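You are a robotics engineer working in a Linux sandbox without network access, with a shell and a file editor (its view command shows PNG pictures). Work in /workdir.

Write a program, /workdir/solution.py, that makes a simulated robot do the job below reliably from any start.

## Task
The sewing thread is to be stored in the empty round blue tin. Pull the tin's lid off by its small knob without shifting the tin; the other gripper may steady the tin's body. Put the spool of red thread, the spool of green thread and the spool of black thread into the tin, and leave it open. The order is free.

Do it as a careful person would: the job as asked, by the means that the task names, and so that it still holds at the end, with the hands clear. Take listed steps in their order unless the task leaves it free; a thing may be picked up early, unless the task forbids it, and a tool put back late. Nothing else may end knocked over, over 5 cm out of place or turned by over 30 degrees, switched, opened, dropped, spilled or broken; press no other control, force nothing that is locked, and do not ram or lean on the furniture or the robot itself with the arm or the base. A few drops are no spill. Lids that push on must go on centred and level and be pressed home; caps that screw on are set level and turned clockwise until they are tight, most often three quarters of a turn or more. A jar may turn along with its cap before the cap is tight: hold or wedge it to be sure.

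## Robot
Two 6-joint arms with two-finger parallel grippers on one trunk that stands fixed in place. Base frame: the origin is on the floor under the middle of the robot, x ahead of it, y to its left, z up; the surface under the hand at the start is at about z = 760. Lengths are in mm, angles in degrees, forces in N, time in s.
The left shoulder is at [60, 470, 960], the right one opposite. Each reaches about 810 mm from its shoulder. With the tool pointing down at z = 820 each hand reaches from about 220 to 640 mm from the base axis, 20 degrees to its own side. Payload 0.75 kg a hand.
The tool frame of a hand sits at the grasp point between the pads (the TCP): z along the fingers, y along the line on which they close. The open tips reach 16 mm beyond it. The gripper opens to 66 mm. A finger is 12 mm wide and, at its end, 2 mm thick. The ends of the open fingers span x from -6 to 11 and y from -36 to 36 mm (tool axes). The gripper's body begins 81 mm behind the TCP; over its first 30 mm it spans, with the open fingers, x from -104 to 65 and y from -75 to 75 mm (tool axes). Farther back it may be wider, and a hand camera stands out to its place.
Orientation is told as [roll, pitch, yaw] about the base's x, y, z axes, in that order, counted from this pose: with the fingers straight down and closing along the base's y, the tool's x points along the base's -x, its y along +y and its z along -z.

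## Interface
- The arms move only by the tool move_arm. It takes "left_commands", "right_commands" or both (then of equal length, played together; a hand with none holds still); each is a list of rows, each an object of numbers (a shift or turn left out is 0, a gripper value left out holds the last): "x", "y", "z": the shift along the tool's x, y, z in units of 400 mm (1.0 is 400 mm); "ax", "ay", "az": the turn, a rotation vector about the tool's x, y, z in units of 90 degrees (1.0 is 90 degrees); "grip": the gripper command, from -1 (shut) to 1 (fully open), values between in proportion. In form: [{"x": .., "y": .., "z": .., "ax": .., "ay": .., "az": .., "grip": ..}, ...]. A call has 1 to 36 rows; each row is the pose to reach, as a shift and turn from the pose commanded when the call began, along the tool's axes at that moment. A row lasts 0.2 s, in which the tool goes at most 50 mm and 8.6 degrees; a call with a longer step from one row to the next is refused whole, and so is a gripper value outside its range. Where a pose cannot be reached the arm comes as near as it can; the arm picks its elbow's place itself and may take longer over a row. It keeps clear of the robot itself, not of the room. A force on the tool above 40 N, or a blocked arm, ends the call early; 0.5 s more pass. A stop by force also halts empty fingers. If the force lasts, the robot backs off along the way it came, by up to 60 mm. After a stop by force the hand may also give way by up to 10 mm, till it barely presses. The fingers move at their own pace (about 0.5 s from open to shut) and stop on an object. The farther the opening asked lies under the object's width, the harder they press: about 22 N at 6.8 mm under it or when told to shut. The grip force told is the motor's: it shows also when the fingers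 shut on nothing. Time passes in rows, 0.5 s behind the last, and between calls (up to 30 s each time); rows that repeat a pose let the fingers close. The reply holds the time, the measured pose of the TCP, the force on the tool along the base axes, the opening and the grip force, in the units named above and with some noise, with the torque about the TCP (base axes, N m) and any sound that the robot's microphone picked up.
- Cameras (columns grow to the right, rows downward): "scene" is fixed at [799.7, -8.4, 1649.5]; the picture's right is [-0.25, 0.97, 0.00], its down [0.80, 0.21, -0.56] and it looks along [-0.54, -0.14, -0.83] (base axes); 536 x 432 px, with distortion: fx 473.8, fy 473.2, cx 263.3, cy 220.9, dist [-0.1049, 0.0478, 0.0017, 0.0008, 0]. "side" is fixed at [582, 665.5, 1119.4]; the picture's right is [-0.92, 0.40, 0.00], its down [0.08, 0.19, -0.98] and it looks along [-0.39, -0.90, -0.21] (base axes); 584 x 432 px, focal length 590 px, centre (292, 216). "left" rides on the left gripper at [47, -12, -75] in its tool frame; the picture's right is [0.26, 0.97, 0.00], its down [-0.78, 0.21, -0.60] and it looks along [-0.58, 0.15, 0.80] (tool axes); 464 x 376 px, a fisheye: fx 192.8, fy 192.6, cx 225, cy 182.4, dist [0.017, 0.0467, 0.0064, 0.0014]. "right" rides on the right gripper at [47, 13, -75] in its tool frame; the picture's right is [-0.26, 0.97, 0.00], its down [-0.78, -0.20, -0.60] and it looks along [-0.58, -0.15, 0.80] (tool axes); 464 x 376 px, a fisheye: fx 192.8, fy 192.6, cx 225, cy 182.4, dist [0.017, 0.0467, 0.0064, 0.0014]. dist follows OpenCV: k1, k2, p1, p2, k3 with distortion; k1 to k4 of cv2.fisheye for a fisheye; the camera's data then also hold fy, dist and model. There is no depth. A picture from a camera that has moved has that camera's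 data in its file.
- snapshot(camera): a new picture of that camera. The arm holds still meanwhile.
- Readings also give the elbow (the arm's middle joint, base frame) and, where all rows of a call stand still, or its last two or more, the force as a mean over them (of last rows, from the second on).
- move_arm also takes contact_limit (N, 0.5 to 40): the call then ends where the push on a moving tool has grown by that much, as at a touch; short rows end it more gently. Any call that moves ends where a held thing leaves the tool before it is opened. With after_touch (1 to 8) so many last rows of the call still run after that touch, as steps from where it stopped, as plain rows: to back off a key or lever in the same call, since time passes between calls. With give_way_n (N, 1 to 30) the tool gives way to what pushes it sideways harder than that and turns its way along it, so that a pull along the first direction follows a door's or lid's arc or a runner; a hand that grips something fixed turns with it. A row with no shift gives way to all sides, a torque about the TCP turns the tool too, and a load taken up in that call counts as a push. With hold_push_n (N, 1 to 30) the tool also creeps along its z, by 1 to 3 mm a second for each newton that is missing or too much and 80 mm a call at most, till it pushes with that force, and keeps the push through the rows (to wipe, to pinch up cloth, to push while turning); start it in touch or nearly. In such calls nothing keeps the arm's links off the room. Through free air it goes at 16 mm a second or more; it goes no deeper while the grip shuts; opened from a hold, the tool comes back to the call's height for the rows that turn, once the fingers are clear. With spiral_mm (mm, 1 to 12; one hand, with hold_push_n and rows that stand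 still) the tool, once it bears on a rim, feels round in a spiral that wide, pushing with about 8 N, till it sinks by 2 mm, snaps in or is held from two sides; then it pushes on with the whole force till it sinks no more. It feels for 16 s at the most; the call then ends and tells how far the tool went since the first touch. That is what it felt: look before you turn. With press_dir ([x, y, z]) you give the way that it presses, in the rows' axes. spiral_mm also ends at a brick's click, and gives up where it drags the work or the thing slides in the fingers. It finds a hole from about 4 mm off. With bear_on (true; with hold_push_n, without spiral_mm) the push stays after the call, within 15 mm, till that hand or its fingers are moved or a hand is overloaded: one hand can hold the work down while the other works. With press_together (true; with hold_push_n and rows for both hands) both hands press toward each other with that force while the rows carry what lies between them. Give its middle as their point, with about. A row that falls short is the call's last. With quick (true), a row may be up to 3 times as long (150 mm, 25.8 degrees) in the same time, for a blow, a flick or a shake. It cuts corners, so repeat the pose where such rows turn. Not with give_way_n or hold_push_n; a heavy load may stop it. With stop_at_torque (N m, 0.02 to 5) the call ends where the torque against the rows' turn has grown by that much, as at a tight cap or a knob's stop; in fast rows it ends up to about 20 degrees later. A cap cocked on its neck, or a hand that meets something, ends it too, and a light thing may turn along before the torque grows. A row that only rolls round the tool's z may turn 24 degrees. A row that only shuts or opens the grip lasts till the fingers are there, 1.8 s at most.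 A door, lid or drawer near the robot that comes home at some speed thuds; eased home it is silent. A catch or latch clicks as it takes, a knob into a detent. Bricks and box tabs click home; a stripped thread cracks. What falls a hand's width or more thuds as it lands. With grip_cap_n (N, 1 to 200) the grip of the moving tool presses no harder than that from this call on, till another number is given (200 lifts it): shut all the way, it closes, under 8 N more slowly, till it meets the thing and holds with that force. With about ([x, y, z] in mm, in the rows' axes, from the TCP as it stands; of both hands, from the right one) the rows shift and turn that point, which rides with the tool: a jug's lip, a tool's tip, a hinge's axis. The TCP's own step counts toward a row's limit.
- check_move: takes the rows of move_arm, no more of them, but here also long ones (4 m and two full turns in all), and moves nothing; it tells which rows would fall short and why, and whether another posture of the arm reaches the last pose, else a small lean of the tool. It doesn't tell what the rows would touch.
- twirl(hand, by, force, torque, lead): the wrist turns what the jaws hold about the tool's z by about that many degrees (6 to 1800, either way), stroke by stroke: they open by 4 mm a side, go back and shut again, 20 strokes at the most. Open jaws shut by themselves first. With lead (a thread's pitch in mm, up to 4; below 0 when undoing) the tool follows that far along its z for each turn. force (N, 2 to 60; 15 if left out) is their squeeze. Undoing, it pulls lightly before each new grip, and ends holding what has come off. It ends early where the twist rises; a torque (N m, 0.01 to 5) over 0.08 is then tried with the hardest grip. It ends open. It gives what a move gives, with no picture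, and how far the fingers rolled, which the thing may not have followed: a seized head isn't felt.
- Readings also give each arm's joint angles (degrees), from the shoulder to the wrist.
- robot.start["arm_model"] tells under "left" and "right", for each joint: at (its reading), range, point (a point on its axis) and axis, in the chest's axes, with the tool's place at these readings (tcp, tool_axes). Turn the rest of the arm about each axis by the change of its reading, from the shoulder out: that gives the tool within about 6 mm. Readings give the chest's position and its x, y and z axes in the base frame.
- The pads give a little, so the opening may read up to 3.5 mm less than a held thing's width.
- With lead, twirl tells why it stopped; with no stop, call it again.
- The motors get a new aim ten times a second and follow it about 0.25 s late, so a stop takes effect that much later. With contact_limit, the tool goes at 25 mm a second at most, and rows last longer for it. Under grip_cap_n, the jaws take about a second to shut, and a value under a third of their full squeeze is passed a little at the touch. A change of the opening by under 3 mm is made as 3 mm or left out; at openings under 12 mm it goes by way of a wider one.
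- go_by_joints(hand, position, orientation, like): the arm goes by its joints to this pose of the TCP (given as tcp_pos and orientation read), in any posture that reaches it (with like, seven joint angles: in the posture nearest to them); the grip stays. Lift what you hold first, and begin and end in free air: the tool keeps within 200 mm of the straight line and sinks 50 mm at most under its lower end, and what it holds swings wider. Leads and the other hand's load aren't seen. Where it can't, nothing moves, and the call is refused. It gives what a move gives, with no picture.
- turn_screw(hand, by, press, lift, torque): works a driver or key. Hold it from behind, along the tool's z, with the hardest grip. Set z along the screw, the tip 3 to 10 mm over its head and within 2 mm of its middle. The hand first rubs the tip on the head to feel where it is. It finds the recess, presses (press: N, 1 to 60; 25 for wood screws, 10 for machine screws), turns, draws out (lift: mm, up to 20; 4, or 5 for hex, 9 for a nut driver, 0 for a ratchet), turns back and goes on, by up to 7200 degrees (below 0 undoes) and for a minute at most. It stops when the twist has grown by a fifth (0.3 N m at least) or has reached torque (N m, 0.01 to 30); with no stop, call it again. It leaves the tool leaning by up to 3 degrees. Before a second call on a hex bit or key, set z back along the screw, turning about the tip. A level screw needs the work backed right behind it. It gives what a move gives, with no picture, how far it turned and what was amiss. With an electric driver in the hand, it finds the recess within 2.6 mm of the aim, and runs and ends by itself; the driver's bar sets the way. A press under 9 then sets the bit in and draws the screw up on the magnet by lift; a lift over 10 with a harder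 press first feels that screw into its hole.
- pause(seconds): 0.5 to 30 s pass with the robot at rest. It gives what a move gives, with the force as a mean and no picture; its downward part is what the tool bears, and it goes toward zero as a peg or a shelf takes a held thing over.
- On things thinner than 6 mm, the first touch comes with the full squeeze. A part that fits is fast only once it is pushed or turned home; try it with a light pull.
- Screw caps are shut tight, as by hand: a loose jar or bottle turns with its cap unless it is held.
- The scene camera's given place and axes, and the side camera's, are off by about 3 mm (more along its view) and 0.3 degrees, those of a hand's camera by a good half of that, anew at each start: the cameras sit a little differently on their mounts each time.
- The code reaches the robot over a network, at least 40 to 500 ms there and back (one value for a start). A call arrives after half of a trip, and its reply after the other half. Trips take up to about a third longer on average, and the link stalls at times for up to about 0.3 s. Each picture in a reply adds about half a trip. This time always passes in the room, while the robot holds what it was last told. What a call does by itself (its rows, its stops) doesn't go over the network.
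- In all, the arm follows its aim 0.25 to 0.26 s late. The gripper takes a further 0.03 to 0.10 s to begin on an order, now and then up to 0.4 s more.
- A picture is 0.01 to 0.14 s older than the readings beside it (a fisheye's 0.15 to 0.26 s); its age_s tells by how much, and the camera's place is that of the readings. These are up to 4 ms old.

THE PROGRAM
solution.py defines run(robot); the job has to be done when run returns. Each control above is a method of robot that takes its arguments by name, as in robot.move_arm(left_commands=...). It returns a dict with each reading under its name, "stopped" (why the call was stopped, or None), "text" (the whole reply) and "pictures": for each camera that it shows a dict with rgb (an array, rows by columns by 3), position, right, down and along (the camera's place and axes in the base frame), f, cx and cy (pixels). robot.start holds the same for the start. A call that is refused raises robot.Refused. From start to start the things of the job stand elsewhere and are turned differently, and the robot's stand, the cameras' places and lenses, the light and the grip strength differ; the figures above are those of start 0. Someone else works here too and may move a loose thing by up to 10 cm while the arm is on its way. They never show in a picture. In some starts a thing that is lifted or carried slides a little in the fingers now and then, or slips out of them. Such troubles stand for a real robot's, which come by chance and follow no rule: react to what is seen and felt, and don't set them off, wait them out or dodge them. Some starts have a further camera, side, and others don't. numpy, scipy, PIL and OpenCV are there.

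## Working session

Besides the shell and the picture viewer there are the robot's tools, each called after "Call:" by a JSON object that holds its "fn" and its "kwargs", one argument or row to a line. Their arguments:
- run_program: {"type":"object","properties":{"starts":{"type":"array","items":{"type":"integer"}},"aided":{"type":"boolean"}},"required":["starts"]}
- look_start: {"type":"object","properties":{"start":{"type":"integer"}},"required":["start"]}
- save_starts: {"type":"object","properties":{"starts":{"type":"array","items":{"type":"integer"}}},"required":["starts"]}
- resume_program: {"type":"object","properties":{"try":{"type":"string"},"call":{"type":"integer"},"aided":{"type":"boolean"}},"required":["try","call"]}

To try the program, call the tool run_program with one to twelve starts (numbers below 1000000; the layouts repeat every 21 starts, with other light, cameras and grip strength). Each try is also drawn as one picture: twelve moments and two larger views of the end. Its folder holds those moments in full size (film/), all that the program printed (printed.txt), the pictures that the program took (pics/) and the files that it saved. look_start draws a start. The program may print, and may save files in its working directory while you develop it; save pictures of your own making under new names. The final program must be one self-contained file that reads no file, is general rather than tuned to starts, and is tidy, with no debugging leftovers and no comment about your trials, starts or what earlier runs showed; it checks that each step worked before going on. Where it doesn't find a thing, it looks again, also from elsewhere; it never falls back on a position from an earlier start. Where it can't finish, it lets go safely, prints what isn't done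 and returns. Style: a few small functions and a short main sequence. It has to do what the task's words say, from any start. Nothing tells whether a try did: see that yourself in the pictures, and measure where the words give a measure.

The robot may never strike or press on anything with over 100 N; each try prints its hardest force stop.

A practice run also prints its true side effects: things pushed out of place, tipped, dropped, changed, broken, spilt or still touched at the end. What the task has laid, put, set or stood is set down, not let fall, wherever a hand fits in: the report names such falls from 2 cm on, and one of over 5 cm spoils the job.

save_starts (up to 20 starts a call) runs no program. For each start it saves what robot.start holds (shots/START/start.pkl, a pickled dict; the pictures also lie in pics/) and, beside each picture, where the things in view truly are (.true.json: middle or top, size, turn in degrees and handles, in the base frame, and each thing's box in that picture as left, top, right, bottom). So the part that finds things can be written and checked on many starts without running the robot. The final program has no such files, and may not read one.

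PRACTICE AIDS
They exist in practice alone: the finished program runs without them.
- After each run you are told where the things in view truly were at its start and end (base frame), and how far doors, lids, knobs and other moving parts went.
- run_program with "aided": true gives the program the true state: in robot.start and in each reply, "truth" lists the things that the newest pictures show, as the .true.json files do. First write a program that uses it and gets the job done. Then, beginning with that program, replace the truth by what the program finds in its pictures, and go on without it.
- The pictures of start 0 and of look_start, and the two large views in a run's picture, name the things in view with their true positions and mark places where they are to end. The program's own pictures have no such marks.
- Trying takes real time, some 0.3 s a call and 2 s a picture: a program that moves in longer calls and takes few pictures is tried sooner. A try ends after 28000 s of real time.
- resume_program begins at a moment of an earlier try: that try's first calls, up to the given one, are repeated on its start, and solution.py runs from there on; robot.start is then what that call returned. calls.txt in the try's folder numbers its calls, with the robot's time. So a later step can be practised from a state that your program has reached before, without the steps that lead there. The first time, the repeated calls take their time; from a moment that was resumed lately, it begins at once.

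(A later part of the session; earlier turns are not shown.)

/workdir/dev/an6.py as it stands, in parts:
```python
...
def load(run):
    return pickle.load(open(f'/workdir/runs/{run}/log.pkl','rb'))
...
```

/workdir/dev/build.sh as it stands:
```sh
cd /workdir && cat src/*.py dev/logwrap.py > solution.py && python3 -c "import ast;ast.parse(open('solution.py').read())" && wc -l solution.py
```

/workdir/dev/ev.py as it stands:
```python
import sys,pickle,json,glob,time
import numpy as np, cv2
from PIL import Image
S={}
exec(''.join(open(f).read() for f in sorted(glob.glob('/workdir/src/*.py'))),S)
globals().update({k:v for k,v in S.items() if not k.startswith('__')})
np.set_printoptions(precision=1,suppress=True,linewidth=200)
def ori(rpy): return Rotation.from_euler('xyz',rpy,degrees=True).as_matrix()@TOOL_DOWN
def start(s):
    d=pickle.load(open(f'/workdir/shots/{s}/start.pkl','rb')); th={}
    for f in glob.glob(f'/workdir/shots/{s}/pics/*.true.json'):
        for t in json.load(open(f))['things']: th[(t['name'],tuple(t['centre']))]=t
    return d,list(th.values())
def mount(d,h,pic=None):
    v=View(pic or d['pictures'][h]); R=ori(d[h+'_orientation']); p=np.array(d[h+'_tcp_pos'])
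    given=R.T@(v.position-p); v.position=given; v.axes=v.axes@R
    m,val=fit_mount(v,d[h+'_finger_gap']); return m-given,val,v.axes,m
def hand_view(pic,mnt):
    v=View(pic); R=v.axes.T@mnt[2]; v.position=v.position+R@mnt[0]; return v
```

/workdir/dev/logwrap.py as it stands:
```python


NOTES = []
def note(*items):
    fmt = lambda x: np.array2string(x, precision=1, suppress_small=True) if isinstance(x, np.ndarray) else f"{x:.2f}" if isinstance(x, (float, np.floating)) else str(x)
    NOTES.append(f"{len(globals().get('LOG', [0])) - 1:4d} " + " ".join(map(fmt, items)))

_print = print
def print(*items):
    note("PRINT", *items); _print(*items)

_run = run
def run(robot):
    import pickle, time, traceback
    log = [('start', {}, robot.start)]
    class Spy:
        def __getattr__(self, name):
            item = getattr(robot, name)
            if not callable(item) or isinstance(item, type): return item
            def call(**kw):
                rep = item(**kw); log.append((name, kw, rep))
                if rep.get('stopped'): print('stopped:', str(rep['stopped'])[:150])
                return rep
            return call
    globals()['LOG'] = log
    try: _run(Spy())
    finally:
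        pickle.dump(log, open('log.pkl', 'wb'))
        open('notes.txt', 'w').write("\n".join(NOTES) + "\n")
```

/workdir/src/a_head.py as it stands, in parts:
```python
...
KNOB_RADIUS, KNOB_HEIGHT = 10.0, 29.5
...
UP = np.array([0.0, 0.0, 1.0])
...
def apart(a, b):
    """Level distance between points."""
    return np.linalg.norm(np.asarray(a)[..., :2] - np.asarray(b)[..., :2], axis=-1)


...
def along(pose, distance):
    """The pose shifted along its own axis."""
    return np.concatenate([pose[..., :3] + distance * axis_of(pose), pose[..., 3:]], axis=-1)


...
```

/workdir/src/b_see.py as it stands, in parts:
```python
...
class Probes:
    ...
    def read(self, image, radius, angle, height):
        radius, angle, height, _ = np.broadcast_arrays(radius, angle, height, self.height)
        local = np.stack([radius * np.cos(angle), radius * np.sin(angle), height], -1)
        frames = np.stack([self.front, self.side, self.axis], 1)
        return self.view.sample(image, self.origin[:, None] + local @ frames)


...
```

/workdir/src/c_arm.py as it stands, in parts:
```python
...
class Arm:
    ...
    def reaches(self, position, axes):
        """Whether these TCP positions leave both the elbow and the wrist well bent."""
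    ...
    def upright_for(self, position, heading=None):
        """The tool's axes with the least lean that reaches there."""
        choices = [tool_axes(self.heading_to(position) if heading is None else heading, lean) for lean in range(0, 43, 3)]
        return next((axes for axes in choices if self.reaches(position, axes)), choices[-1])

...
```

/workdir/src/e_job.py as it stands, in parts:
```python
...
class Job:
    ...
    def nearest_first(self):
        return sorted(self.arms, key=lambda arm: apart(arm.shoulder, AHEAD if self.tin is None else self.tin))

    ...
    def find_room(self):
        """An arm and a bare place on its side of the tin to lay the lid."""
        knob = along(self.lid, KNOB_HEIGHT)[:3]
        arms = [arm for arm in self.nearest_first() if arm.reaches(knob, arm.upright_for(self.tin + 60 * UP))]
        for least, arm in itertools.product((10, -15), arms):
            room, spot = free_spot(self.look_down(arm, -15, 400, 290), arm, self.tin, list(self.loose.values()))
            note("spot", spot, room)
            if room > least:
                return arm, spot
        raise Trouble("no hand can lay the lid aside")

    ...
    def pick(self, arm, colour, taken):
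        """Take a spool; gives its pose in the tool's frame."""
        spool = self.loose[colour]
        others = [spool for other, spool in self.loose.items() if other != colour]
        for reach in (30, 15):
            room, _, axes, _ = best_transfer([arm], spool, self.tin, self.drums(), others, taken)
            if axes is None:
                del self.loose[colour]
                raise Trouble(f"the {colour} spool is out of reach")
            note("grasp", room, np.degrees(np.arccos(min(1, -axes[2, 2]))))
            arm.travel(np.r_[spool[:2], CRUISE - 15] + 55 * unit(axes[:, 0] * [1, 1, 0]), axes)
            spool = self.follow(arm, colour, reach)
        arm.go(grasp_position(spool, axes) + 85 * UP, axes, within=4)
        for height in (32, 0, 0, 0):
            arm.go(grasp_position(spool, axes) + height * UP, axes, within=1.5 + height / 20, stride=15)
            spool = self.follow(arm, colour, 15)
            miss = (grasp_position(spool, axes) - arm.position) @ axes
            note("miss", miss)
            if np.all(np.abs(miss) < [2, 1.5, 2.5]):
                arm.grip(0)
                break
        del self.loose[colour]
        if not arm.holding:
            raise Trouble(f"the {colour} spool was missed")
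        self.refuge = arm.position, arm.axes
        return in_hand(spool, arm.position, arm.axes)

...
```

View /workdir/dev/t.png

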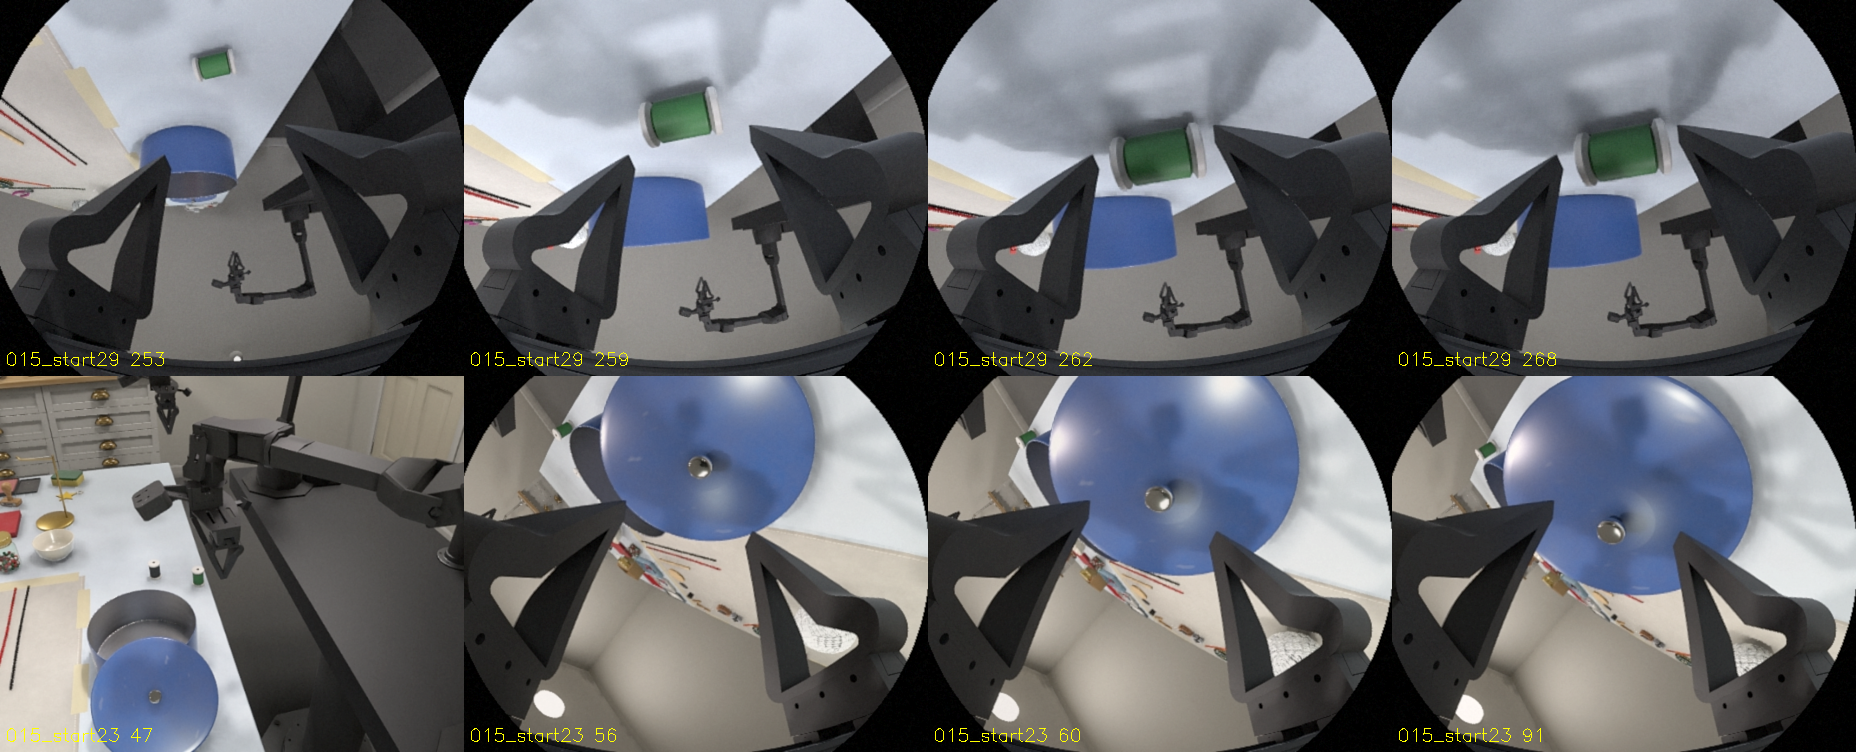

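```bash
cd /workdir/dev; cat > tinmove.py <<'E'
from an6 import *
import glob,os
runs=sorted(os.path.basename(p) for a in sys.argv[1:] for p in glob.glob(f'/workdir/runs/{a}*'))
for run in runs:
    log=load(run); prev=None
    for i,(n,kw,r) in enumerate(log):
        t=[t for t in r.get('truth',[]) if t['name']=='trimmings tin']
        if t:
            c=np.array(t[0]['centre'])
            if prev is not None and np.linalg.norm(c-prev)>1.5: print(run,i,c)
            if prev is None or np.linalg.norm(c-prev)>1.5: prev=c
E
python3 tinmove.py 015_start23; awk '$1>330' ../runs/015_start23/notes.txt | grep -v "held\|miss" | head -70
```

```text
015_start23 393 [503.  46. 802.]
015_start23 396 [504.  43. 802.]
015_start23 399 [508.  35. 802.]
015_start23 401 [514.  24. 802.]
015_start23 404 [520.  12. 802.]
015_start23 406 [524.   3. 802.]
 332 knob [14.2  0.2 16.4] 0.04
 337 knob [ 8.8 -0.7 -6.2] 0.02
 342 knob [ 1.8  0.2 -0.9] 0.03
 349 knob [ 1.9 -0.6 -0.6] 0.03
 354 knob [-0.9 -1.2  1.4] 0.03
 360 knob [ 1.3  0.3 -2. ] 0.03
 362 knob [-0.   0.4 -0.5] 0.03
 365 tin [504.1  52.  845.    0.    0. ] 0.28 0.20
 366 stray [514.7  76.8 840.5   0.2   0.1] 0.07
 369 stray [515.3  75.5 839.2   0.2   0.1] 0.07
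 369 stray [509.7 186.2 803.1  -0.    0.5] 0.13
 371 spot [492.2 447.4 760. ] 27.00
 374 lid [-13.3 150.  -32. ] [ 0.7 26.4] 0.10
 378 lid [-14.5 149.2 -31.2] [ 0.4 26.5] 0.10
 383 knob [ 0.3 -0.  23.3] 0.12
 392 knob [-2.9 -0.8  3.1] 0.10
 398 knob [-9.4 -2.7  6.7] 0.09
 400 knob [-10.4  -2.9   8.2] 0.09
 403 knob [-10.5  -3.2   8.4] 0.10
 405 knob [-6.9 -2.9  5.8] 0.10
 407 knob [-6.6 -2.8  5.4] 0.10
 411 tin [527.2   5.1 845.    0.    0. ] 0.41 0.17
 412 stray [529.5  -4.7 813.6   0.    0.1] 0.08
 415 stray [523.3 137.4 799.4   0.    0.5] 0.13
 417 spot [491.2 409.1 760. ] 25.49
 420 lid [-17.2 143.8 -25.8] [ 1.8 28.7] 0.07
 424 lid [-17.1 142.9 -27.6] [ 3.  28.7] 0.06
 429 knob [ 8.3 -3.1 21.8] 0.14
 436 knob [ 0.  -0.6  1.2] 0.13
 440 sunk [-0.7  0.4 -2.6] 3.40
 452 foot 0.60 0.40 0.20
 477 sunk [ 4.1 -0.4 -2.3] 8.40
 488 tin [527.6   2.6 845.    0.    0. ] 0.00 0.23
 490 align left [-1.4 -5.4  2.8] [ 0.1 -1. ] 0.19 shift [ 3.4  7.7 -1. ]
 493 align right [-0.7 -6.3 -0.6] [ 0.4 -0.7] 0.20 shift [ 1.8 -5.  -1.4]
 493 plan green right 14.79
 493 grasp 14.79 36.00
 496 spool green [ 5.9 -6.2 -3.1 -0.  -0. ] 0.59
 496 grasp 14.81 36.00
 499 spool green [-1.3 -0.3 -0.3  0.  -0. ] 0.60
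 505 spool green [ 0.8  2.2  2.7 -0.   0. ] 0.57
 509 spool green [-0.1  0.7  1.7 -0.  -0. ] 0.53
 515 place [ 38.5   0.  -59.4] 14.23
 517 align right [ 1.1 -2.8  0.5] [-0.4  1. ] 0.14 shift [ 1.8  2.6 -0.7]
 522 align right [-1.  -2.1  0.2] [-0.3 -0.7] 0.07 shift [ 1.3  4.1 -1.4]
 533 sunk [0.8 0.6 0.6] 3.90
 543 tin [528.    3.2 845.    0.    0. ] 0.00 0.21
 544 seek green [563.7  -8.6 780.7  -0.    0. ] 0.86
 544 plan black right 12.04
 544 grasp 12.04 27.00
 546 spool black [ 0.1  4.4 -3.7 -0.  -0. ] 0.64
 546 grasp 12.70 27.00
 548 spool black [ 1.1 -0.6 -0.1  0.   0. ] 0.59
 554 spool black [ 2.8 -1.   0.7  0.   0. ] 0.57
 558 spool black [1.1 0.  0.  0.  0. ] 0.65
 564 place [-11.   27.5 -59.7] 13.61
 566 align right [ 0.7  5.5 -0.2] [ 0.1 -0.1] 0.16 shift [ 2.4  6.5 -1.7]
 571 align right [ 0.8  0.2 -0. ] [-0.1 -0.1] 0.10 shift [ 1.5  1.  -1.6]
 578 sunk [-0.1 -0.7  7.5] 2.50
 587 tin [527.7   3.6 845.    0.    0. ] 0.00 0.23
 588 seek green [563.6  -8.5 780.8  -0.    0. ] 0.88
 588 seek black [568.5 -61.2 772.8   0.1  -1.5] 0.28
 591 seek green [563.7  -8.5 780.8  -0.    0. ] 0.88
 591 seek black [576.4 -58.3 773.1   0.6  -1.4] 0.28
 591 seek green [568.  -11.4 781.3  -0.    0. ] 0.66
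 591 seek black [525.7  26.5 780.4  -0.    0. ] 0.85
 592 PRINT Not done: store the red spool
```

```bash
cd /workdir; python3 - <<'E'
p='src/e_job.py'; s=open(p).read()
s=s.replace('''        knob = along(self.lid, KNOB_HEIGHT)[:3]
        arms = [arm for arm in self.nearest_first() if arm.reaches(knob, arm.upright_for(self.tin + 60 * UP))]
''','''        arms = [arm for arm in self.nearest_first() if apart(arm.shoulder, self.lid) < apart(arm.shoulder, self.tin) + 40]
''')
s=s.replace('''        for height in (32, 0, 0, 0):
''','''        for height, leeway in ((32, 1), (0, 1), (0, 1.5), (0, 2.5)):
''')
s=s.replace("if np.all(np.abs(miss) < [2, 1.5, 2.5]):","if np.all(np.abs(miss) / leeway < [2, 1.5, 2.5]):")
open(p,'w').write(s)
E
sh dev/build.sh
```

```text
975 solution.py
```

Call:
{"fn": "run_program", "kwargs": {
  "starts": [100,101,102,103,104,105,106,107,108,109,110,111],
  "aided": true
}}

```text
start 100: the program ran to its end; ended at 407 s after 314 calls; force stops 0; side effects: none; picture: runs/016_start100/film.png
truly, at the start (base frame, mm): trimmings tin middle [450.0, 0.0, 802.0], turned 90.0 degrees; thread spool middle [432.0, 155.0, 781.0], turned 61.0 degrees; thread spool middle [389.0, -151.0, 781.0], turned -154.0 degrees; thread spool middle [542.0, -187.0, 781.0], turned 154.0 degrees; lid middle [450.0, 0.0, 848.0], turned 90.0 degrees
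truly, at the end (base frame, mm): trimmings tin middle [449.0, -1.0, 802.0], turned 90.0 degrees; thread spool middle [493.0, -43.0, 785.0], turned 81.0 degrees; thread spool middle [427.0, -26.0, 785.0], turned -147.0 degrees; thread spool middle [488.0, 39.0, 785.0], turned 130.0 degrees; lid middle [446.0, 457.0, 777.0], turned 87.0 degrees; glue gun plug middle [430.0, 712.0, 774.0], turned 90.0 degrees; outlet switch middle [350.0, 712.0, 765.0], turned to 12.0 degrees (shut -12.0, open 12.0); bead bowl middle [650.0, -400.0, 783.0], turned 90.0 degrees; ornament stand middle [672.0, -580.0, 864.0], turned 90.0 degrees; lid middle [765.0, -370.0, 844.0], turned 90.0 degrees
truly, parts that move: outlet switch turns from -12 (shut) to 12 (open) degrees: 12 at the start, 12 to 12 on the way, 12 at the end
stopped: stopped in row 9 (left hand): the held thing left the tool; the commanded pose is now the measured one
Trouble: the left hand lost its load
Trouble: the black spool is not where it was
The three spools are in the open tin.

start 101: the program ran to its end; ended at 325 s after 239 calls; force stops 0; side effects: none; picture: runs/016_start101/film.png
truly, at the start (base frame, mm): trimmings tin middle [450.0, -100.0, 802.0], turned 90.0 degrees; thread spool middle [325.0, 45.0, 781.0], turned 130.0 degrees; thread spool middle [357.0, -314.0, 781.0], turned -44.0 degrees; thread spool middle [468.0, -249.0, 781.0], turned 177.0 degrees; lid middle [450.0, -100.0, 848.0], turned 90.0 degrees
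truly, at the end (base frame, mm): trimmings tin middle [450.0, -100.0, 802.0], turned 90.0 degrees; thread spool middle [479.0, -64.0, 785.0], turned 111.0 degrees; thread spool middle [418.0, -106.0, 785.0], turned -57.0 degrees; thread spool middle [463.0, -129.0, 785.0], turned 81.0 degrees; lid middle [453.0, -502.0, 777.0], turned 91.0 degrees; glue gun plug middle [430.0, 612.0, 774.0], turned 90.0 degrees; outlet switch middle [350.0, 612.0, 765.0], turned to 12.0 degrees (shut -12.0, open 12.0); bead bowl middle [650.0, -500.0, 783.0], turned 90.0 degrees; lid middle [765.0, -470.0, 844.0], turned 90.0 degrees; ornament stand middle [672.0, -680.0, 864.0], turned 90.0 degrees
truly, parts that move: outlet switch turns from -12 (shut) to 12 (open) degrees: 12 at the start, 12 to 12 on the way, 12 at the end
The three spools are in the open tin.

start 102: the program ran to its end; ended at 293 s after 223 calls; force stops 0; side effects: none; picture: runs/016_start102/film.png
truly, at the start (base frame, mm): trimmings tin middle [450.0, -100.0, 802.0], turned 90.0 degrees; thread spool middle [354.0, 195.0, 781.0], turned 76.0 degrees; thread spool middle [397.0, -277.0, 781.0], turned -102.0 degrees; thread spool middle [456.0, -264.0, 781.0], turned 88.0 degrees; lid middle [450.0, -100.0, 848.0], turned 90.0 degrees
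truly, at the end (base frame, mm): trimmings tin middle [449.0, -99.0, 802.0], turned 90.0 degrees; thread spool middle [438.0, -71.0, 785.0], turned 100.0 degrees; thread spool middle [428.0, -122.0, 785.0], turned -88.0 degrees; thread spool middle [500.0, -89.0, 785.0], turned 44.0 degrees; lid middle [441.0, -485.0, 777.0], turned 89.0 degrees; bead bowl middle [650.0, -500.0, 783.0], turned 90.0 degrees; lid middle [765.0, -470.0, 844.0], turned 90.0 degrees; ornament stand middle [672.0, -680.0, 864.0], turned 90.0 degrees; bead jar middle [765.0, -470.0, 804.0], turned 90.0 degrees
truly, parts that move: outlet switch turns from -12 (shut) to 12 (open) degrees: 12 at the start, 12 to 12 on the way, 12 at the end
The three spools are in the open tin.

start 103: the program ran to its end; ended at 327 s after 234 calls; force stops 0; side effects: none; picture: runs/016_start103/film.png
truly, at the start (base frame, mm): trimmings tin middle [450.0, 0.0, 802.0], turned 90.0 degrees; thread spool middle [467.0, 179.0, 781.0], turned -92.0 degrees; thread spool middle [335.0, -142.0, 781.0], turned -3.0 degrees; thread spool middle [506.0, -206.0, 781.0], turned 109.0 degrees; lid middle [450.0, 0.0, 848.0], turned 90.0 degrees; bead bowl middle [650.0, -400.0, 783.0], turned 90.0 degrees; pipe cleaner middle [703.0, -122.0, 763.0]; lid middle [765.0, -370.0, 844.0], turned 90.0 degrees; pipe cleaner middle [732.0, -123.0, 763.0]; bead jar middle [765.0, -370.0, 804.0], turned 90.0 degrees
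truly, at the end (base frame, mm): trimmings tin middle [451.0, 1.0, 802.0], turned 90.0 degrees; thread spool middle [429.0, 26.0, 785.0], turned -97.0 degrees; thread spool middle [439.0, -25.0, 785.0], turned 15.0 degrees; thread spool middle [496.0, 43.0, 785.0], turned 129.0 degrees; lid middle [440.0, 381.0, 777.0], turned 90.0 degrees; outlet switch middle [350.0, 712.0, 765.0], turned to 12.0 degrees (shut -12.0, open 12.0); bead bowl middle [650.0, -400.0, 783.0], turned 90.0 degrees; ornament stand middle [672.0, -580.0, 864.0], turned 90.0 degrees; lid middle [765.0, -370.0, 844.0], turned 90.0 degrees
truly, parts that move: outlet switch turns from -12 (shut) to 12 (open) degrees: 12 at the start, 12 to 12 on the way, 12 at the end
The three spools are in the open tin.

start 104: the program ran to its end; ended at 367 s after 234 calls; force stops 0; side effects: none; picture: runs/016_start104/film.png
truly, at the start (base frame, mm): trimmings tin middle [450.0, -100.0, 802.0], turned 90.0 degrees; thread spool middle [440.0, 40.0, 781.0], turned -23.0 degrees; thread spool middle [424.0, -369.0, 781.0], turned 52.0 degrees; thread spool middle [423.0, -266.0, 781.0], turned 100.0 degrees; lid middle [450.0, -100.0, 848.0], turned 90.0 degrees; bead bowl middle [650.0, -500.0, 783.0], turned 90.0 degrees
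truly, at the end (base frame, mm): trimmings tin middle [451.0, -100.0, 802.0], turned 90.0 degrees; thread spool middle [441.0, -85.0, 785.0], turned -9.0 degrees; thread spool middle [439.0, -128.0, 785.0], turned 79.0 degrees; thread spool middle [490.0, -71.0, 785.0], turned 79.0 degrees; lid middle [453.0, -591.0, 777.0], turned 92.0 degrees; glue gun plug middle [430.0, 612.0, 774.0], turned 90.0 degrees; bead bowl middle [650.0, -500.0, 783.0], turned 90.0 degrees; lid middle [765.0, -470.0, 844.0], turned 90.0 degrees; ornament stand middle [672.0, -680.0, 864.0], turned 90.0 degrees
truly, parts that move: outlet switch turns from -12 (shut) to 12 (open) degrees: 12 at the start, 12 to 12 on the way, 12 at the end
The three spools are in the open tin.

start 105: the program ran to its end; ended at 359 s after 256 calls; force stops 0; side effects: none; picture: runs/016_start105/film.png
truly, at the start (base frame, mm): trimmings tin middle [450.0, -100.0, 802.0], turned 90.0 degrees; thread spool middle [339.0, 92.0, 781.0], turned -31.0 degrees; thread spool middle [308.0, -123.0, 781.0], turned 179.0 degrees; thread spool middle [503.0, -361.0, 781.0], turned -118.0 degrees; lid middle [450.0, -100.0, 848.0], turned 90.0 degrees
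truly, at the end (base frame, mm): trimmings tin middle [450.0, -99.0, 802.0], turned 90.0 degrees; thread spool middle [490.0, -54.0, 785.0], turned -36.0 degrees; thread spool middle [425.0, -114.0, 785.0], turned -166.0 degrees; thread spool middle [475.0, -111.0, 785.0], turned -88.0 degrees; lid middle [420.0, -554.0, 777.0], turned 90.0 degrees; glue gun plug middle [430.0, 612.0, 774.0], turned 90.0 degrees; bead bowl middle [650.0, -500.0, 783.0], turned 90.0 degrees; lid middle [765.0, -470.0, 844.0], turned 90.0 degrees; ornament stand middle [672.0, -680.0, 864.0], turned 90.0 degrees
truly, parts that move: outlet switch turns from -12 (shut) to 12 (open) degrees: 12 at the start, 12 to 12 on the way, 12 at the end
The three spools are in the open tin.

start 106: the program ran to its end; ended at 502 s after 351 calls; force stops 7, the hardest at 40 N; side effects: none; picture: runs/016_start106/film.png
truly, at the start (base frame, mm): trimmings tin middle [500.0, 50.0, 802.0], turned 90.0 degrees; thread spool middle [370.0, 168.0, 781.0], turned -135.0 degrees; thread spool middle [361.0, -177.0, 781.0], turned -26.0 degrees; thread spool middle [478.0, -167.0, 781.0], turned 137.0 degrees; lid middle [500.0, 50.0, 848.0], turned 90.0 degrees
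truly, at the end (base frame, mm): trimmings tin middle [500.0, 50.0, 802.0], turned 90.0 degrees; thread spool middle [543.0, 4.0, 785.0], turned -87.0 degrees; thread spool middle [361.0, -181.0, 781.0], turned -26.0 degrees; thread spool middle [478.0, -167.0, 781.0], turned 137.0 degrees; lid middle [501.0, 436.0, 777.0], turned 89.0 degrees; outlet switch middle [400.0, 762.0, 765.0], turned to 12.0 degrees (shut -12.0, open 12.0); glue gun plug middle [480.0, 762.0, 774.0], turned 90.0 degrees; ornament stand middle [722.0, -530.0, 864.0], turned 90.0 degrees; bead bowl middle [700.0, -350.0, 783.0], turned 90.0 degrees
truly, parts that move: outlet switch turns from -12 (shut) to 12 (open) degrees: 12 at the start, 12 to 12 on the way, 12 at the end
Trouble: the tin is not where it stood
Trouble: the tin is not where it stood
stopped: stopped in row 3 (left hand): the force on the tool passed its limit at 40 N (the readings are from after the stop); the commanded pose is now the mea
stopped: stopped in row 3 (left hand): the force on the tool passed its limit at 40 N (the readings are from after the stop); the commanded pose is now the mea
stopped: stopped in row 3 (left hand): the force on the tool passed its limit at 40 N (the readings are from after the stop); the commanded pose is now the mea
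stopped: stopped in row 3 (left hand): the force on the tool passed its limit at 40 N (the readings are from after the stop); the commanded pose is now the mea
stopped: stopped in row 3 (left hand): the force on the tool passed its limit at 40 N (the readings are from after the stop); the commanded pose is now the mea
Trouble: the left arm is blocked
stopped: stopped in row 3 (left hand): the force on the tool passed its limit at 40 N (the readings are from after the stop); the commanded pose is now the mea
stopped: stopped in row 1 (left hand): the force on the tool passed its limit at 40 N (the readings are from after the stop); the commanded pose is now the mea
Trouble: the green spool is out of reach
Trouble: the green spool is out of reach
Trouble: the green spool is out of reach
Trouble: the green spool is out of reach
Trouble: the green spool is out of reach
Trouble: the green spool is out of reach
Trouble: the green spool is out of reach
Not done: store the green spool, store the black spool

start 107: the program ran to its end; ended at 414 s after 256 calls; force stops 0; side effects: none; picture: runs/016_start107/film.png
truly, at the start (base frame, mm): trimmings tin middle [500.0, 50.0, 802.0], turned 90.0 degrees; thread spool middle [432.0, 191.0, 781.0], turned 53.0 degrees; thread spool middle [364.0, -143.0, 781.0], turned -67.0 degrees; thread spool middle [459.0, -193.0, 781.0], turned -138.0 degrees; lid middle [500.0, 50.0, 848.0], turned 90.0 degrees
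truly, at the end (base frame, mm): trimmings tin middle [500.0, 52.0, 802.0], turned 90.0 degrees; thread spool middle [483.0, 82.0, 785.0], turned 39.0 degrees; thread spool middle [558.0, 25.0, 785.0], turned -45.0 degrees; thread spool middle [491.0, 34.0, 785.0], turned -104.0 degrees; lid middle [477.0, 405.0, 777.0], turned 92.0 degrees; outlet switch middle [400.0, 762.0, 765.0], turned to 12.0 degrees (shut -12.0, open 12.0); glue gun plug middle [480.0, 762.0, 774.0], turned 90.0 degrees; bead bowl middle [700.0, -350.0, 783.0], turned 90.0 degrees; ornament stand middle [722.0, -530.0, 864.0], turned 90.0 degrees
truly, parts that move: outlet switch turns from -12 (shut) to 12 (open) degrees: 12 at the start, 12 to 12 on the way, 12 at the end
The three spools are in the open tin.

start 108: the program ran to its end; ended at 375 s after 242 calls; force stops 0; side effects: none; picture: runs/016_start108/film.png
truly, at the start (base frame, mm): trimmings tin middle [450.0, -100.0, 802.0], turned 90.0 degrees; thread spool middle [383.0, 97.0, 781.0], turned -107.0 degrees; thread spool middle [394.0, -312.0, 781.0], turned -132.0 degrees; thread spool middle [410.0, -257.0, 781.0], turned 83.0 degrees; lid middle [450.0, -100.0, 848.0], turned 90.0 degrees; bead bowl middle [650.0, -500.0, 783.0], turned 90.0 degrees
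truly, at the end (base frame, mm): trimmings tin middle [449.0, -100.0, 802.0], turned 90.0 degrees; thread spool middle [496.0, -60.0, 785.0], turned -124.0 degrees; thread spool middle [430.0, -125.0, 785.0], turned -124.0 degrees; thread spool middle [469.0, -111.0, 785.0], turned 64.0 degrees; lid middle [470.0, -517.0, 777.0], turned 92.0 degrees; glue gun plug middle [430.0, 612.0, 774.0], turned 90.0 degrees; bead bowl middle [650.0, -500.0, 783.0], turned 90.0 degrees; lid middle [765.0, -470.0, 844.0], turned 90.0 degrees; ornament stand middle [672.0, -680.0, 864.0], turned 90.0 degrees
truly, parts that move: outlet switch turns from -12 (shut) to 12 (open) degrees: 12 at the start, 12 to 12 on the way, 12 at the end
The three spools are in the open tin.

start 109: the program ran to its end; ended at 366 s after 238 calls; force stops 0; side effects: none; picture: runs/016_start109/film.png
truly, at the start (base frame, mm): trimmings tin middle [450.0, -100.0, 802.0], turned 90.0 degrees; thread spool middle [407.0, 31.0, 781.0], turned -67.0 degrees; thread spool middle [448.0, -316.0, 781.0], turned 156.0 degrees; thread spool middle [520.0, -359.0, 781.0], turned -178.0 degrees; lid middle [450.0, -100.0, 848.0], turned 90.0 degrees; bead bowl middle [650.0, -500.0, 783.0], turned 90.0 degrees; lid middle [765.0, -470.0, 844.0], turned 90.0 degrees; bead jar middle [765.0, -470.0, 804.0], turned 90.0 degrees
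truly, at the end (base frame, mm): trimmings tin middle [451.0, -100.0, 802.0], turned 90.0 degrees; thread spool middle [492.0, -101.0, 785.0], turned -15.0 degrees; thread spool middle [430.0, -126.0, 785.0], turned 179.0 degrees; thread spool middle [455.0, -42.0, 785.0], turned -113.0 degrees; lid middle [431.0, -542.0, 777.0], turned 91.0 degrees; bead bowl middle [650.0, -500.0, 783.0], turned 90.0 degrees; lid middle [765.0, -470.0, 844.0], turned 90.0 degrees
truly, parts that move: outlet switch turns from -12 (shut) to 12 (open) degrees: 12 at the start, 12 to 12 on the way, 12 at the end
Trouble: the black spool is not where it was
The three spools are in the open tin.

start 110: the program ran to its end; ended at 345 s after 245 calls; force stops 0; side effects: none; picture: runs/016_start110/film.png
truly, at the start (base frame, mm): trimmings tin middle [450.0, -100.0, 802.0], turned 90.0 degrees; thread spool middle [304.0, 66.0, 781.0], turned -36.0 degrees; thread spool middle [374.0, -395.0, 781.0], turned 17.0 degrees; thread spool middle [544.0, -257.0, 781.0], turned -18.0 degrees; lid middle [450.0, -100.0, 848.0], turned 90.0 degrees
truly, at the end (base frame, mm): trimmings tin middle [449.0, -100.0, 802.0], turned 90.0 degrees; thread spool middle [460.0, -54.0, 785.0], turned -26.0 degrees; thread spool middle [469.0, -111.0, 785.0], turned 36.0 degrees; thread spool middle [422.0, -122.0, 785.0], turned 2.0 degrees; lid middle [437.0, -592.0, 777.0], turned 92.0 degrees; glue gun plug middle [430.0, 612.0, 774.0], turned 90.0 degrees; outlet switch middle [350.0, 612.0, 765.0], turned to 12.0 degrees (shut -12.0, open 12.0); bead bowl middle [650.0, -500.0, 783.0], turned 90.0 degrees; lid middle [765.0, -470.0, 844.0], turned 90.0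 degrees; ornament stand middle [673.0, -680.0, 864.0], turned 90.0 degrees
truly, parts that move: outlet switch turns from -12 (shut) to 12 (open) degrees: 12 at the start, 12 to 12 on the way, 12 at the end
Trouble: the green spool is not where it was
The three spools are in the open tin.

start 111: the program ran to its end; ended at 344 s after 238 calls; force stops 0; side effects: none; picture: runs/016_start111/film.png
truly, at the start (base frame, mm): trimmings tin middle [450.0, -100.0, 802.0], turned 90.0 degrees; thread spool middle [459.0, 93.0, 781.0], turned 179.0 degrees; thread spool middle [309.0, -191.0, 781.0], turned -45.0 degrees; thread spool middle [490.0, -378.0, 781.0], turned 33.0 degrees; lid middle [450.0, -100.0, 848.0], turned 90.0 degrees
truly, at the end (base frame, mm): trimmings tin middle [450.0, -100.0, 802.0], turned 90.0 degrees; thread spool middle [476.0, -126.0, 785.0], turned 108.0 degrees; thread spool middle [430.0, -124.0, 785.0], turned -50.0 degrees; thread spool middle [474.0, -64.0, 785.0], turned 62.0 degrees; lid middle [436.0, -589.0, 777.0], turned 91.0 degrees; glue gun plug middle [430.0, 612.0, 774.0], turned 90.0 degrees; bead bowl middle [650.0, -500.0, 783.0], turned 90.0 degrees; lid middle [765.0, -470.0, 844.0], turned 90.0 degrees; ornament stand middle [672.0, -680.0, 864.0], turned 90.0 degrees; bead jar middle [765.0, -470.0, 804.0], turned 90.0 degrees
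truly, parts that move: outlet switch turns from -12 (shut) to 12 (open) degrees: 12 at the start, 12 to 12 on the way, 12 at the end
The three spools are in the open tin.
```

```bash
cd /workdir; cut -c1-140 runs/016_start106/notes.txt | grep -v "knob\|miss" | head -120; echo; head -24 runs/016_start100/notes.txt | cut -c1-140; cd dev; python3 moved.py 016
```

```text
   3 tin [499.4  52.2 845.    0.    0. ] 1.00 0.22
   5 align left [  2.5 -19.1   2.7] [1.7 4.4] 0.13 shift [0. 0. 0.]
   9 align right [-2.9 -8.3 -1.5] [ 5.9 -1.7] 0.14 shift [0. 0. 0.]
  11 seek red [368.5 171.  780.7   0.   -0.1] 0.75
  11 seek green [ 359.9 -175.1  780.7    0.     0. ] 0.83
  11 seek black [ 477.3 -165.   780.8    0.    -0. ] 0.86
  13 spot [495.4 448.2 760. ] 26.31
  15 lid [-4.8 -2.4  3.1] [0.2 0.3] 0.14
  16 lid [-6.2  3.4  5.2] [0.5 0.2] 0.14
  39 foot 1.00 1.00 1.00
  62 sunk [ 3.6 -0.3  2.6] 8.40
  73 tin [501.3  51.9 845.    0.    0. ] 0.05 0.22
  73 plan red left 14.81
  73 grasp 15.32 27.00
  76 spool red [ 3.9  5.8 -1.1 -0.   0. ] 0.78
  76 grasp 16.07 27.00
  79 spool red [ 0.8  2.2 -1.1 -0.   0. ] 0.77
  85 spool red [-4.4  1.   5.4 -0.  -0. ] 0.79
  88 spool red [ 0.7  1.8  1.1  0.  -0. ] 0.63
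  92 spool red [ 0.4 -0.5  0.3 -0.   0. ] 0.58
  97 held [-0.   0.8 -1.9  0.  -0.3] [-3.5 -2.2] 0.72
  97 place [ 49.5 -38.5 -59.1] 16.92
  99 align left [-8.3 -2.7  7.6] [-0.3 -0. ] 0.10 shift [-5.8 10.1 -0.1]
  99 held [-0.6  0.4  1.3  0.  -0. ] [-3.  -2.9] 0.90
 104 align left [-3.   4.6 -1.4] [0.2 0.5] 0.08 shift [ 2.9 12.9 -8. ]
 104 held [ 1.3 -0.1 -1.2 -0.   0. ] [-3.7 -2.6] 0.74
 112 sunk [ 1.5 -1.5  5.9] 2.50
 122 tin [501.3  51.8 845.    0.    0. ] 0.04 0.23
 123 seek red [499.4  52.2 781.5   0.    0. ] -0.00
 126 seek red [499.4  52.2 781.5   0.    0. ] -0.00
 126 seek red [553.9  26.2 779.8  -0.1  -0. ] 0.62
 126 plan green left 12.69
 126 grasp 12.69 39.00
 129 spool green [ 5.3  8.6 -3.1  0.  -0. ] 0.80
 129 grasp 14.25 36.00
 133 spool green [-0.7  1.2 -0.3 -0.   0. ] 0.77
 141 spool green [ 2.7 -4.7  3.6 -0.  -0. ] 0.72
 144 spool green [ 1.4 -1.7  0.4 -0.  -0. ] 0.71
 150 spool green [ 0.   0.8  0.3  0.  -0. ] 0.71
 157 held [ 0.2 -1.4 -1.7 -0.   0.1] [3.3 0.6] 0.78
 157 place [-27.5 -55.  -59.2] 16.50
 159 align left [-1.9 16.3  5.2] [ 0.5 -0.6] 0.10 shift [ 5.8  8.  -6.9]
 159 held [ 0.8 -0.2 -0.1 -0.   0. ] [3.  0.1] 0.82
 164 align left [-8.1  6.7  3.4] [-0.1  0.1] 0.04 shift [  7.1  -7.5 -11.6]
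 164 PRINT Trouble: the tin is not where it stood
 189 sunk [ 1.4 -1.9 -3.4] 8.10
 200 tin [501.3  51.9 845.    0.    0. ] 0.04 0.23
 201 seek red [499.4  52.2 781.5   0.    0. ] -0.00
 204 seek red [499.4  52.2 781.5   0.    0. ] -0.00
 204 seek red [557.5   9.3 779.9  -0.1   0. ] 0.60
 206 seek green [ 358.2 -162.7  781.7    0.    -0. ] 0.84
 206 plan green left 15.38
 206 grasp 15.38 30.00
 209 spool green [ 5.6 -6.9 -5.1  0.   0. ] 0.75
 209 grasp 15.15 33.00
 213 spool green [-0.2  1.  -1.1  0.   0. ] 0.76
 219 spool green [ 1.6 -4.9  0.9 -0.  -0. ] 0.70
 223 spool green [ 1.5  0.2  0.7  0.  -0. ] 0.72
 229 held [-0.7 -3.1 -0.8  0.   0. ] [2.4 0.8] 0.73
 229 place [-27.5 -55.  -59.4] 16.77
 231 align left [ 1.9 -6.  -0.4] [ 1.3 -1.5] 0.09 shift [  7.1  -7.5 -11.6]
 231 held [-0.3 -0.2  0.1 -0.   0. ] [1.4 0.5] 0.69
 236 align left [-2.7  2.5 -0.7] [-0. -0.] 0.03 shift [  3.3   0.7 -10.7]
 236 PRINT Trouble: the tin is not where it stood
 244 PRINT stopped: stopped in row 3 (left hand): the force on the tool passed its limit at 40 N (the readings are from after the stop); the
 245 PRINT stopped: stopped in row 3 (left hand): the force on the tool passed its limit at 40 N (the readings are from after the stop); the
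 246 PRINT stopped: stopped in row 3 (left hand): the force on the tool passed its limit at 40 N (the readings are from after the stop); the
 253 sunk [ 0.7 -0.4 16.1] 8.42
 255 PRINT stopped: stopped in row 3 (left hand): the force on the tool passed its limit at 40 N (the readings are from after the stop); the
 256 PRINT stopped: stopped in row 3 (left hand): the force on the tool passed its limit at 40 N (the readings are from after the stop); the
 256 PRINT Trouble: the left arm is blocked
 258 PRINT stopped: stopped in row 3 (left hand): the force on the tool passed its limit at 40 N (the readings are from after the stop); the
 263 PRINT stopped: stopped in row 1 (left hand): the force on the tool passed its limit at 40 N (the readings are from after the stop); the
 265 tin [501.4  51.9 845.    0.    0. ] 0.06 0.23
 266 seek red [499.4  52.2 781.5   0.    0. ] -0.00
 269 seek red [499.4  52.2 781.5   0.    0. ] -0.00
 269 seek red [563.3  10.8 780.   -0.1   0. ] 0.62
 271 seek green [ 360.6 -179.3  781.4    0.    -0. ] 0.83
 271 plan green left 12.73
 271 grasp 12.73 39.00
 274 spool green [ 7.2 -4.2 -3.6  0.   0. ] 0.77
 274 PRINT Trouble: the green spool is out of reach
 277 tin [501.4  51.9 845.    0.    0. ] 0.04 0.23
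 278 seek red [499.4  52.2 781.5   0.    0. ] -0.00
 281 seek red [499.4  52.2 781.5   0.    0. ] -0.00
 281 seek red [563.8   7.5 779.7  -0.1   0. ] 0.62
 283 seek green [ 360.3 -179.3  781.1    0.    -0. ] 0.84
 283 plan green left 12.74
 283 grasp 12.74 39.00
 286 spool green [ 8.4 -5.1 -4.4  0.   0. ] 0.79
 286 PRINT Trouble: the green spool is out of reach
 289 tin [501.4  51.9 845.    0.    0. ] 0.05 0.23
 290 seek red [499.4  52.2 781.5   0.    0. ] -0.00
 293 seek red [499.4  52.2 781.5   0.    0. ] -0.00
 293 seek red [562.2  10.  780.3  -0.1   0. ] 0.63
 295 seek green [ 360.4 -179.3  781.1    0.     0. ] 0.83
 295 plan green left 12.74
 295 grasp 12.74 39.00
 298 spool green [ 6.9 -4.9 -3.8  0.   0. ] 0.78
 298 PRINT Trouble: the green spool is out of reach
 301 tin [501.5  51.8 845.    0.    0. ] 0.05 0.23
 302 seek red [499.4  52.2 781.5   0.    0. ] -0.00
 305 seek red [499.4  52.2 781.5   0.    0. ] -0.00
 305 seek red [563.    9.6 779.8  -0.1   0. ] 0.66
 307 seek green [ 360.2 -179.3  780.9    0.     0. ] 0.83
 307 plan green left 12.74
 307 grasp 12.74 39.00
 310 spool green [ 7.8 -5.  -4.3  0.   0. ] 0.78
 310 PRINT Trouble: the green spool is out of reach
 313 tin [501.4  51.8 845.    0.    0. ] 0.05 0.23
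 314 seek red [499.4  52.2 781.5   0.    0. ] -0.00
 317 seek red [499.4  52.2 781.5   0.    0. ] -0.00
 317 seek red [562.2   9.3 780.7  -0.1   0. ] 0.60
 319 seek green [ 360.5 -179.3  781.3    0.     0. ] 0.85
 319 plan green left 12.73
 319 grasp 12.73 39.00
 321 spool green [  8.1 -10.8  -4.1   0.    0. ] 0.80
 321 PRINT Trouble: the green spool is out of reach
 323 tin [501.3  51.8 845.    0.    0. ] 0.04 0.23
 324 seek red [499.4  52.2 781.5   0.    0. ] -0.00

   3 tin [445.2   3.3 845.    0.    0. ] 1.00 0.25
   5 align left [-2.8 -7.9 -1.7] [ 2.3 -0.8] 0.14 shift [0. 0. 0.]
   8 align right [ 3.7 14.9 -1.2] [-0.2 -0.8] 0.12 shift [0. 0. 0.]
  10 seek red [428.6 158.7 781.3  -0.   -0. ] 0.76
  10 seek green [ 387.1 -149.2  781.7   -0.     0. ] 0.74
  10 seek black [ 541.3 -185.1  781.3   -0.    -0. ] 0.74
  12 spot [421.2 379.3 760. ] 26.62
  14 lid [9.5 8.6 1.6] [-1.4 -0.5] 0.16
  15 lid [8.9 9.9 2. ] [-1.4 -0.6] 0.16
  20 knob [ 8.2 -0.3 19.2] 0.13
  25 knob [ 2.2 -2.1 -0.9] 0.14
  32 knob [-1.1 -0.3  1.1] 0.12
  43 foot 1.00 1.00 1.00
  44 PRINT stopped: stopped in row 9 (left hand): the held thing left the tool; the commanded pose is now the measured one
  44 PRINT Trouble: the left hand lost its load
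  48 tin [445.7   2.  845.    0.    0. ] 0.00 0.22
  49 stray [439.9 229.7 779.    0.    0.2] 0.14
  51 spot [445.2 455.3 760. ] 27.06
  54 lid [  1.9 226.6 -49.4] [ 0.5 11. ] 0.14
  58 lid [  1.2 227.9 -53.3] [ 0.5 10.5] 0.14
  63 knob [ 5.2  0.6 22.3] 0.13
  66 knob [-0.6  0.6  0.7] 0.14
  69 sunk [ 1.3 -1.7 -0.2] 3.70
  80 foot 1.00 1.00 1.00
016_start100 81 left lid slid [ 2.   1.1 -0.4] tilt 11 2 gap 19.3
016_start100 235 spool now at (518.0, -169.0, 781.0) hand dist 104.0
016_start100 236 spool now at (491.0, -149.0, 781.0) hand dist 106.0
016_start103 49 left lid slid [-1.1 -4.4  4.9] tilt 0 3 gap 20.2
016_start106 184 spool now at (358.0, -161.0, 782.0) hand dist 29.0
016_start106 240 left thread spool slid [-7.3 -1.  -5.2] tilt 3 0 gap 24.1
016_start106 241 left thread spool slid [33.2  3.5 24.6] tilt 0 7 gap 24.1
016_start106 242 left thread spool slid [-31.6  -3.8 -19.5] tilt 7 2 gap 24.1
016_start109 134 spool now at (506.0, -296.0, 781.0) hand dist 92.0
016_start110 83 spool now at (394.0, -372.0, 781.0) hand dist 95.0
016_start110 84 spool now at (422.0, -341.0, 781.0) hand dist 102.0
016_start111 206 right thread spool slid [ 8.3  2.2 -9.1] tilt 2 2 gap 24.8
```

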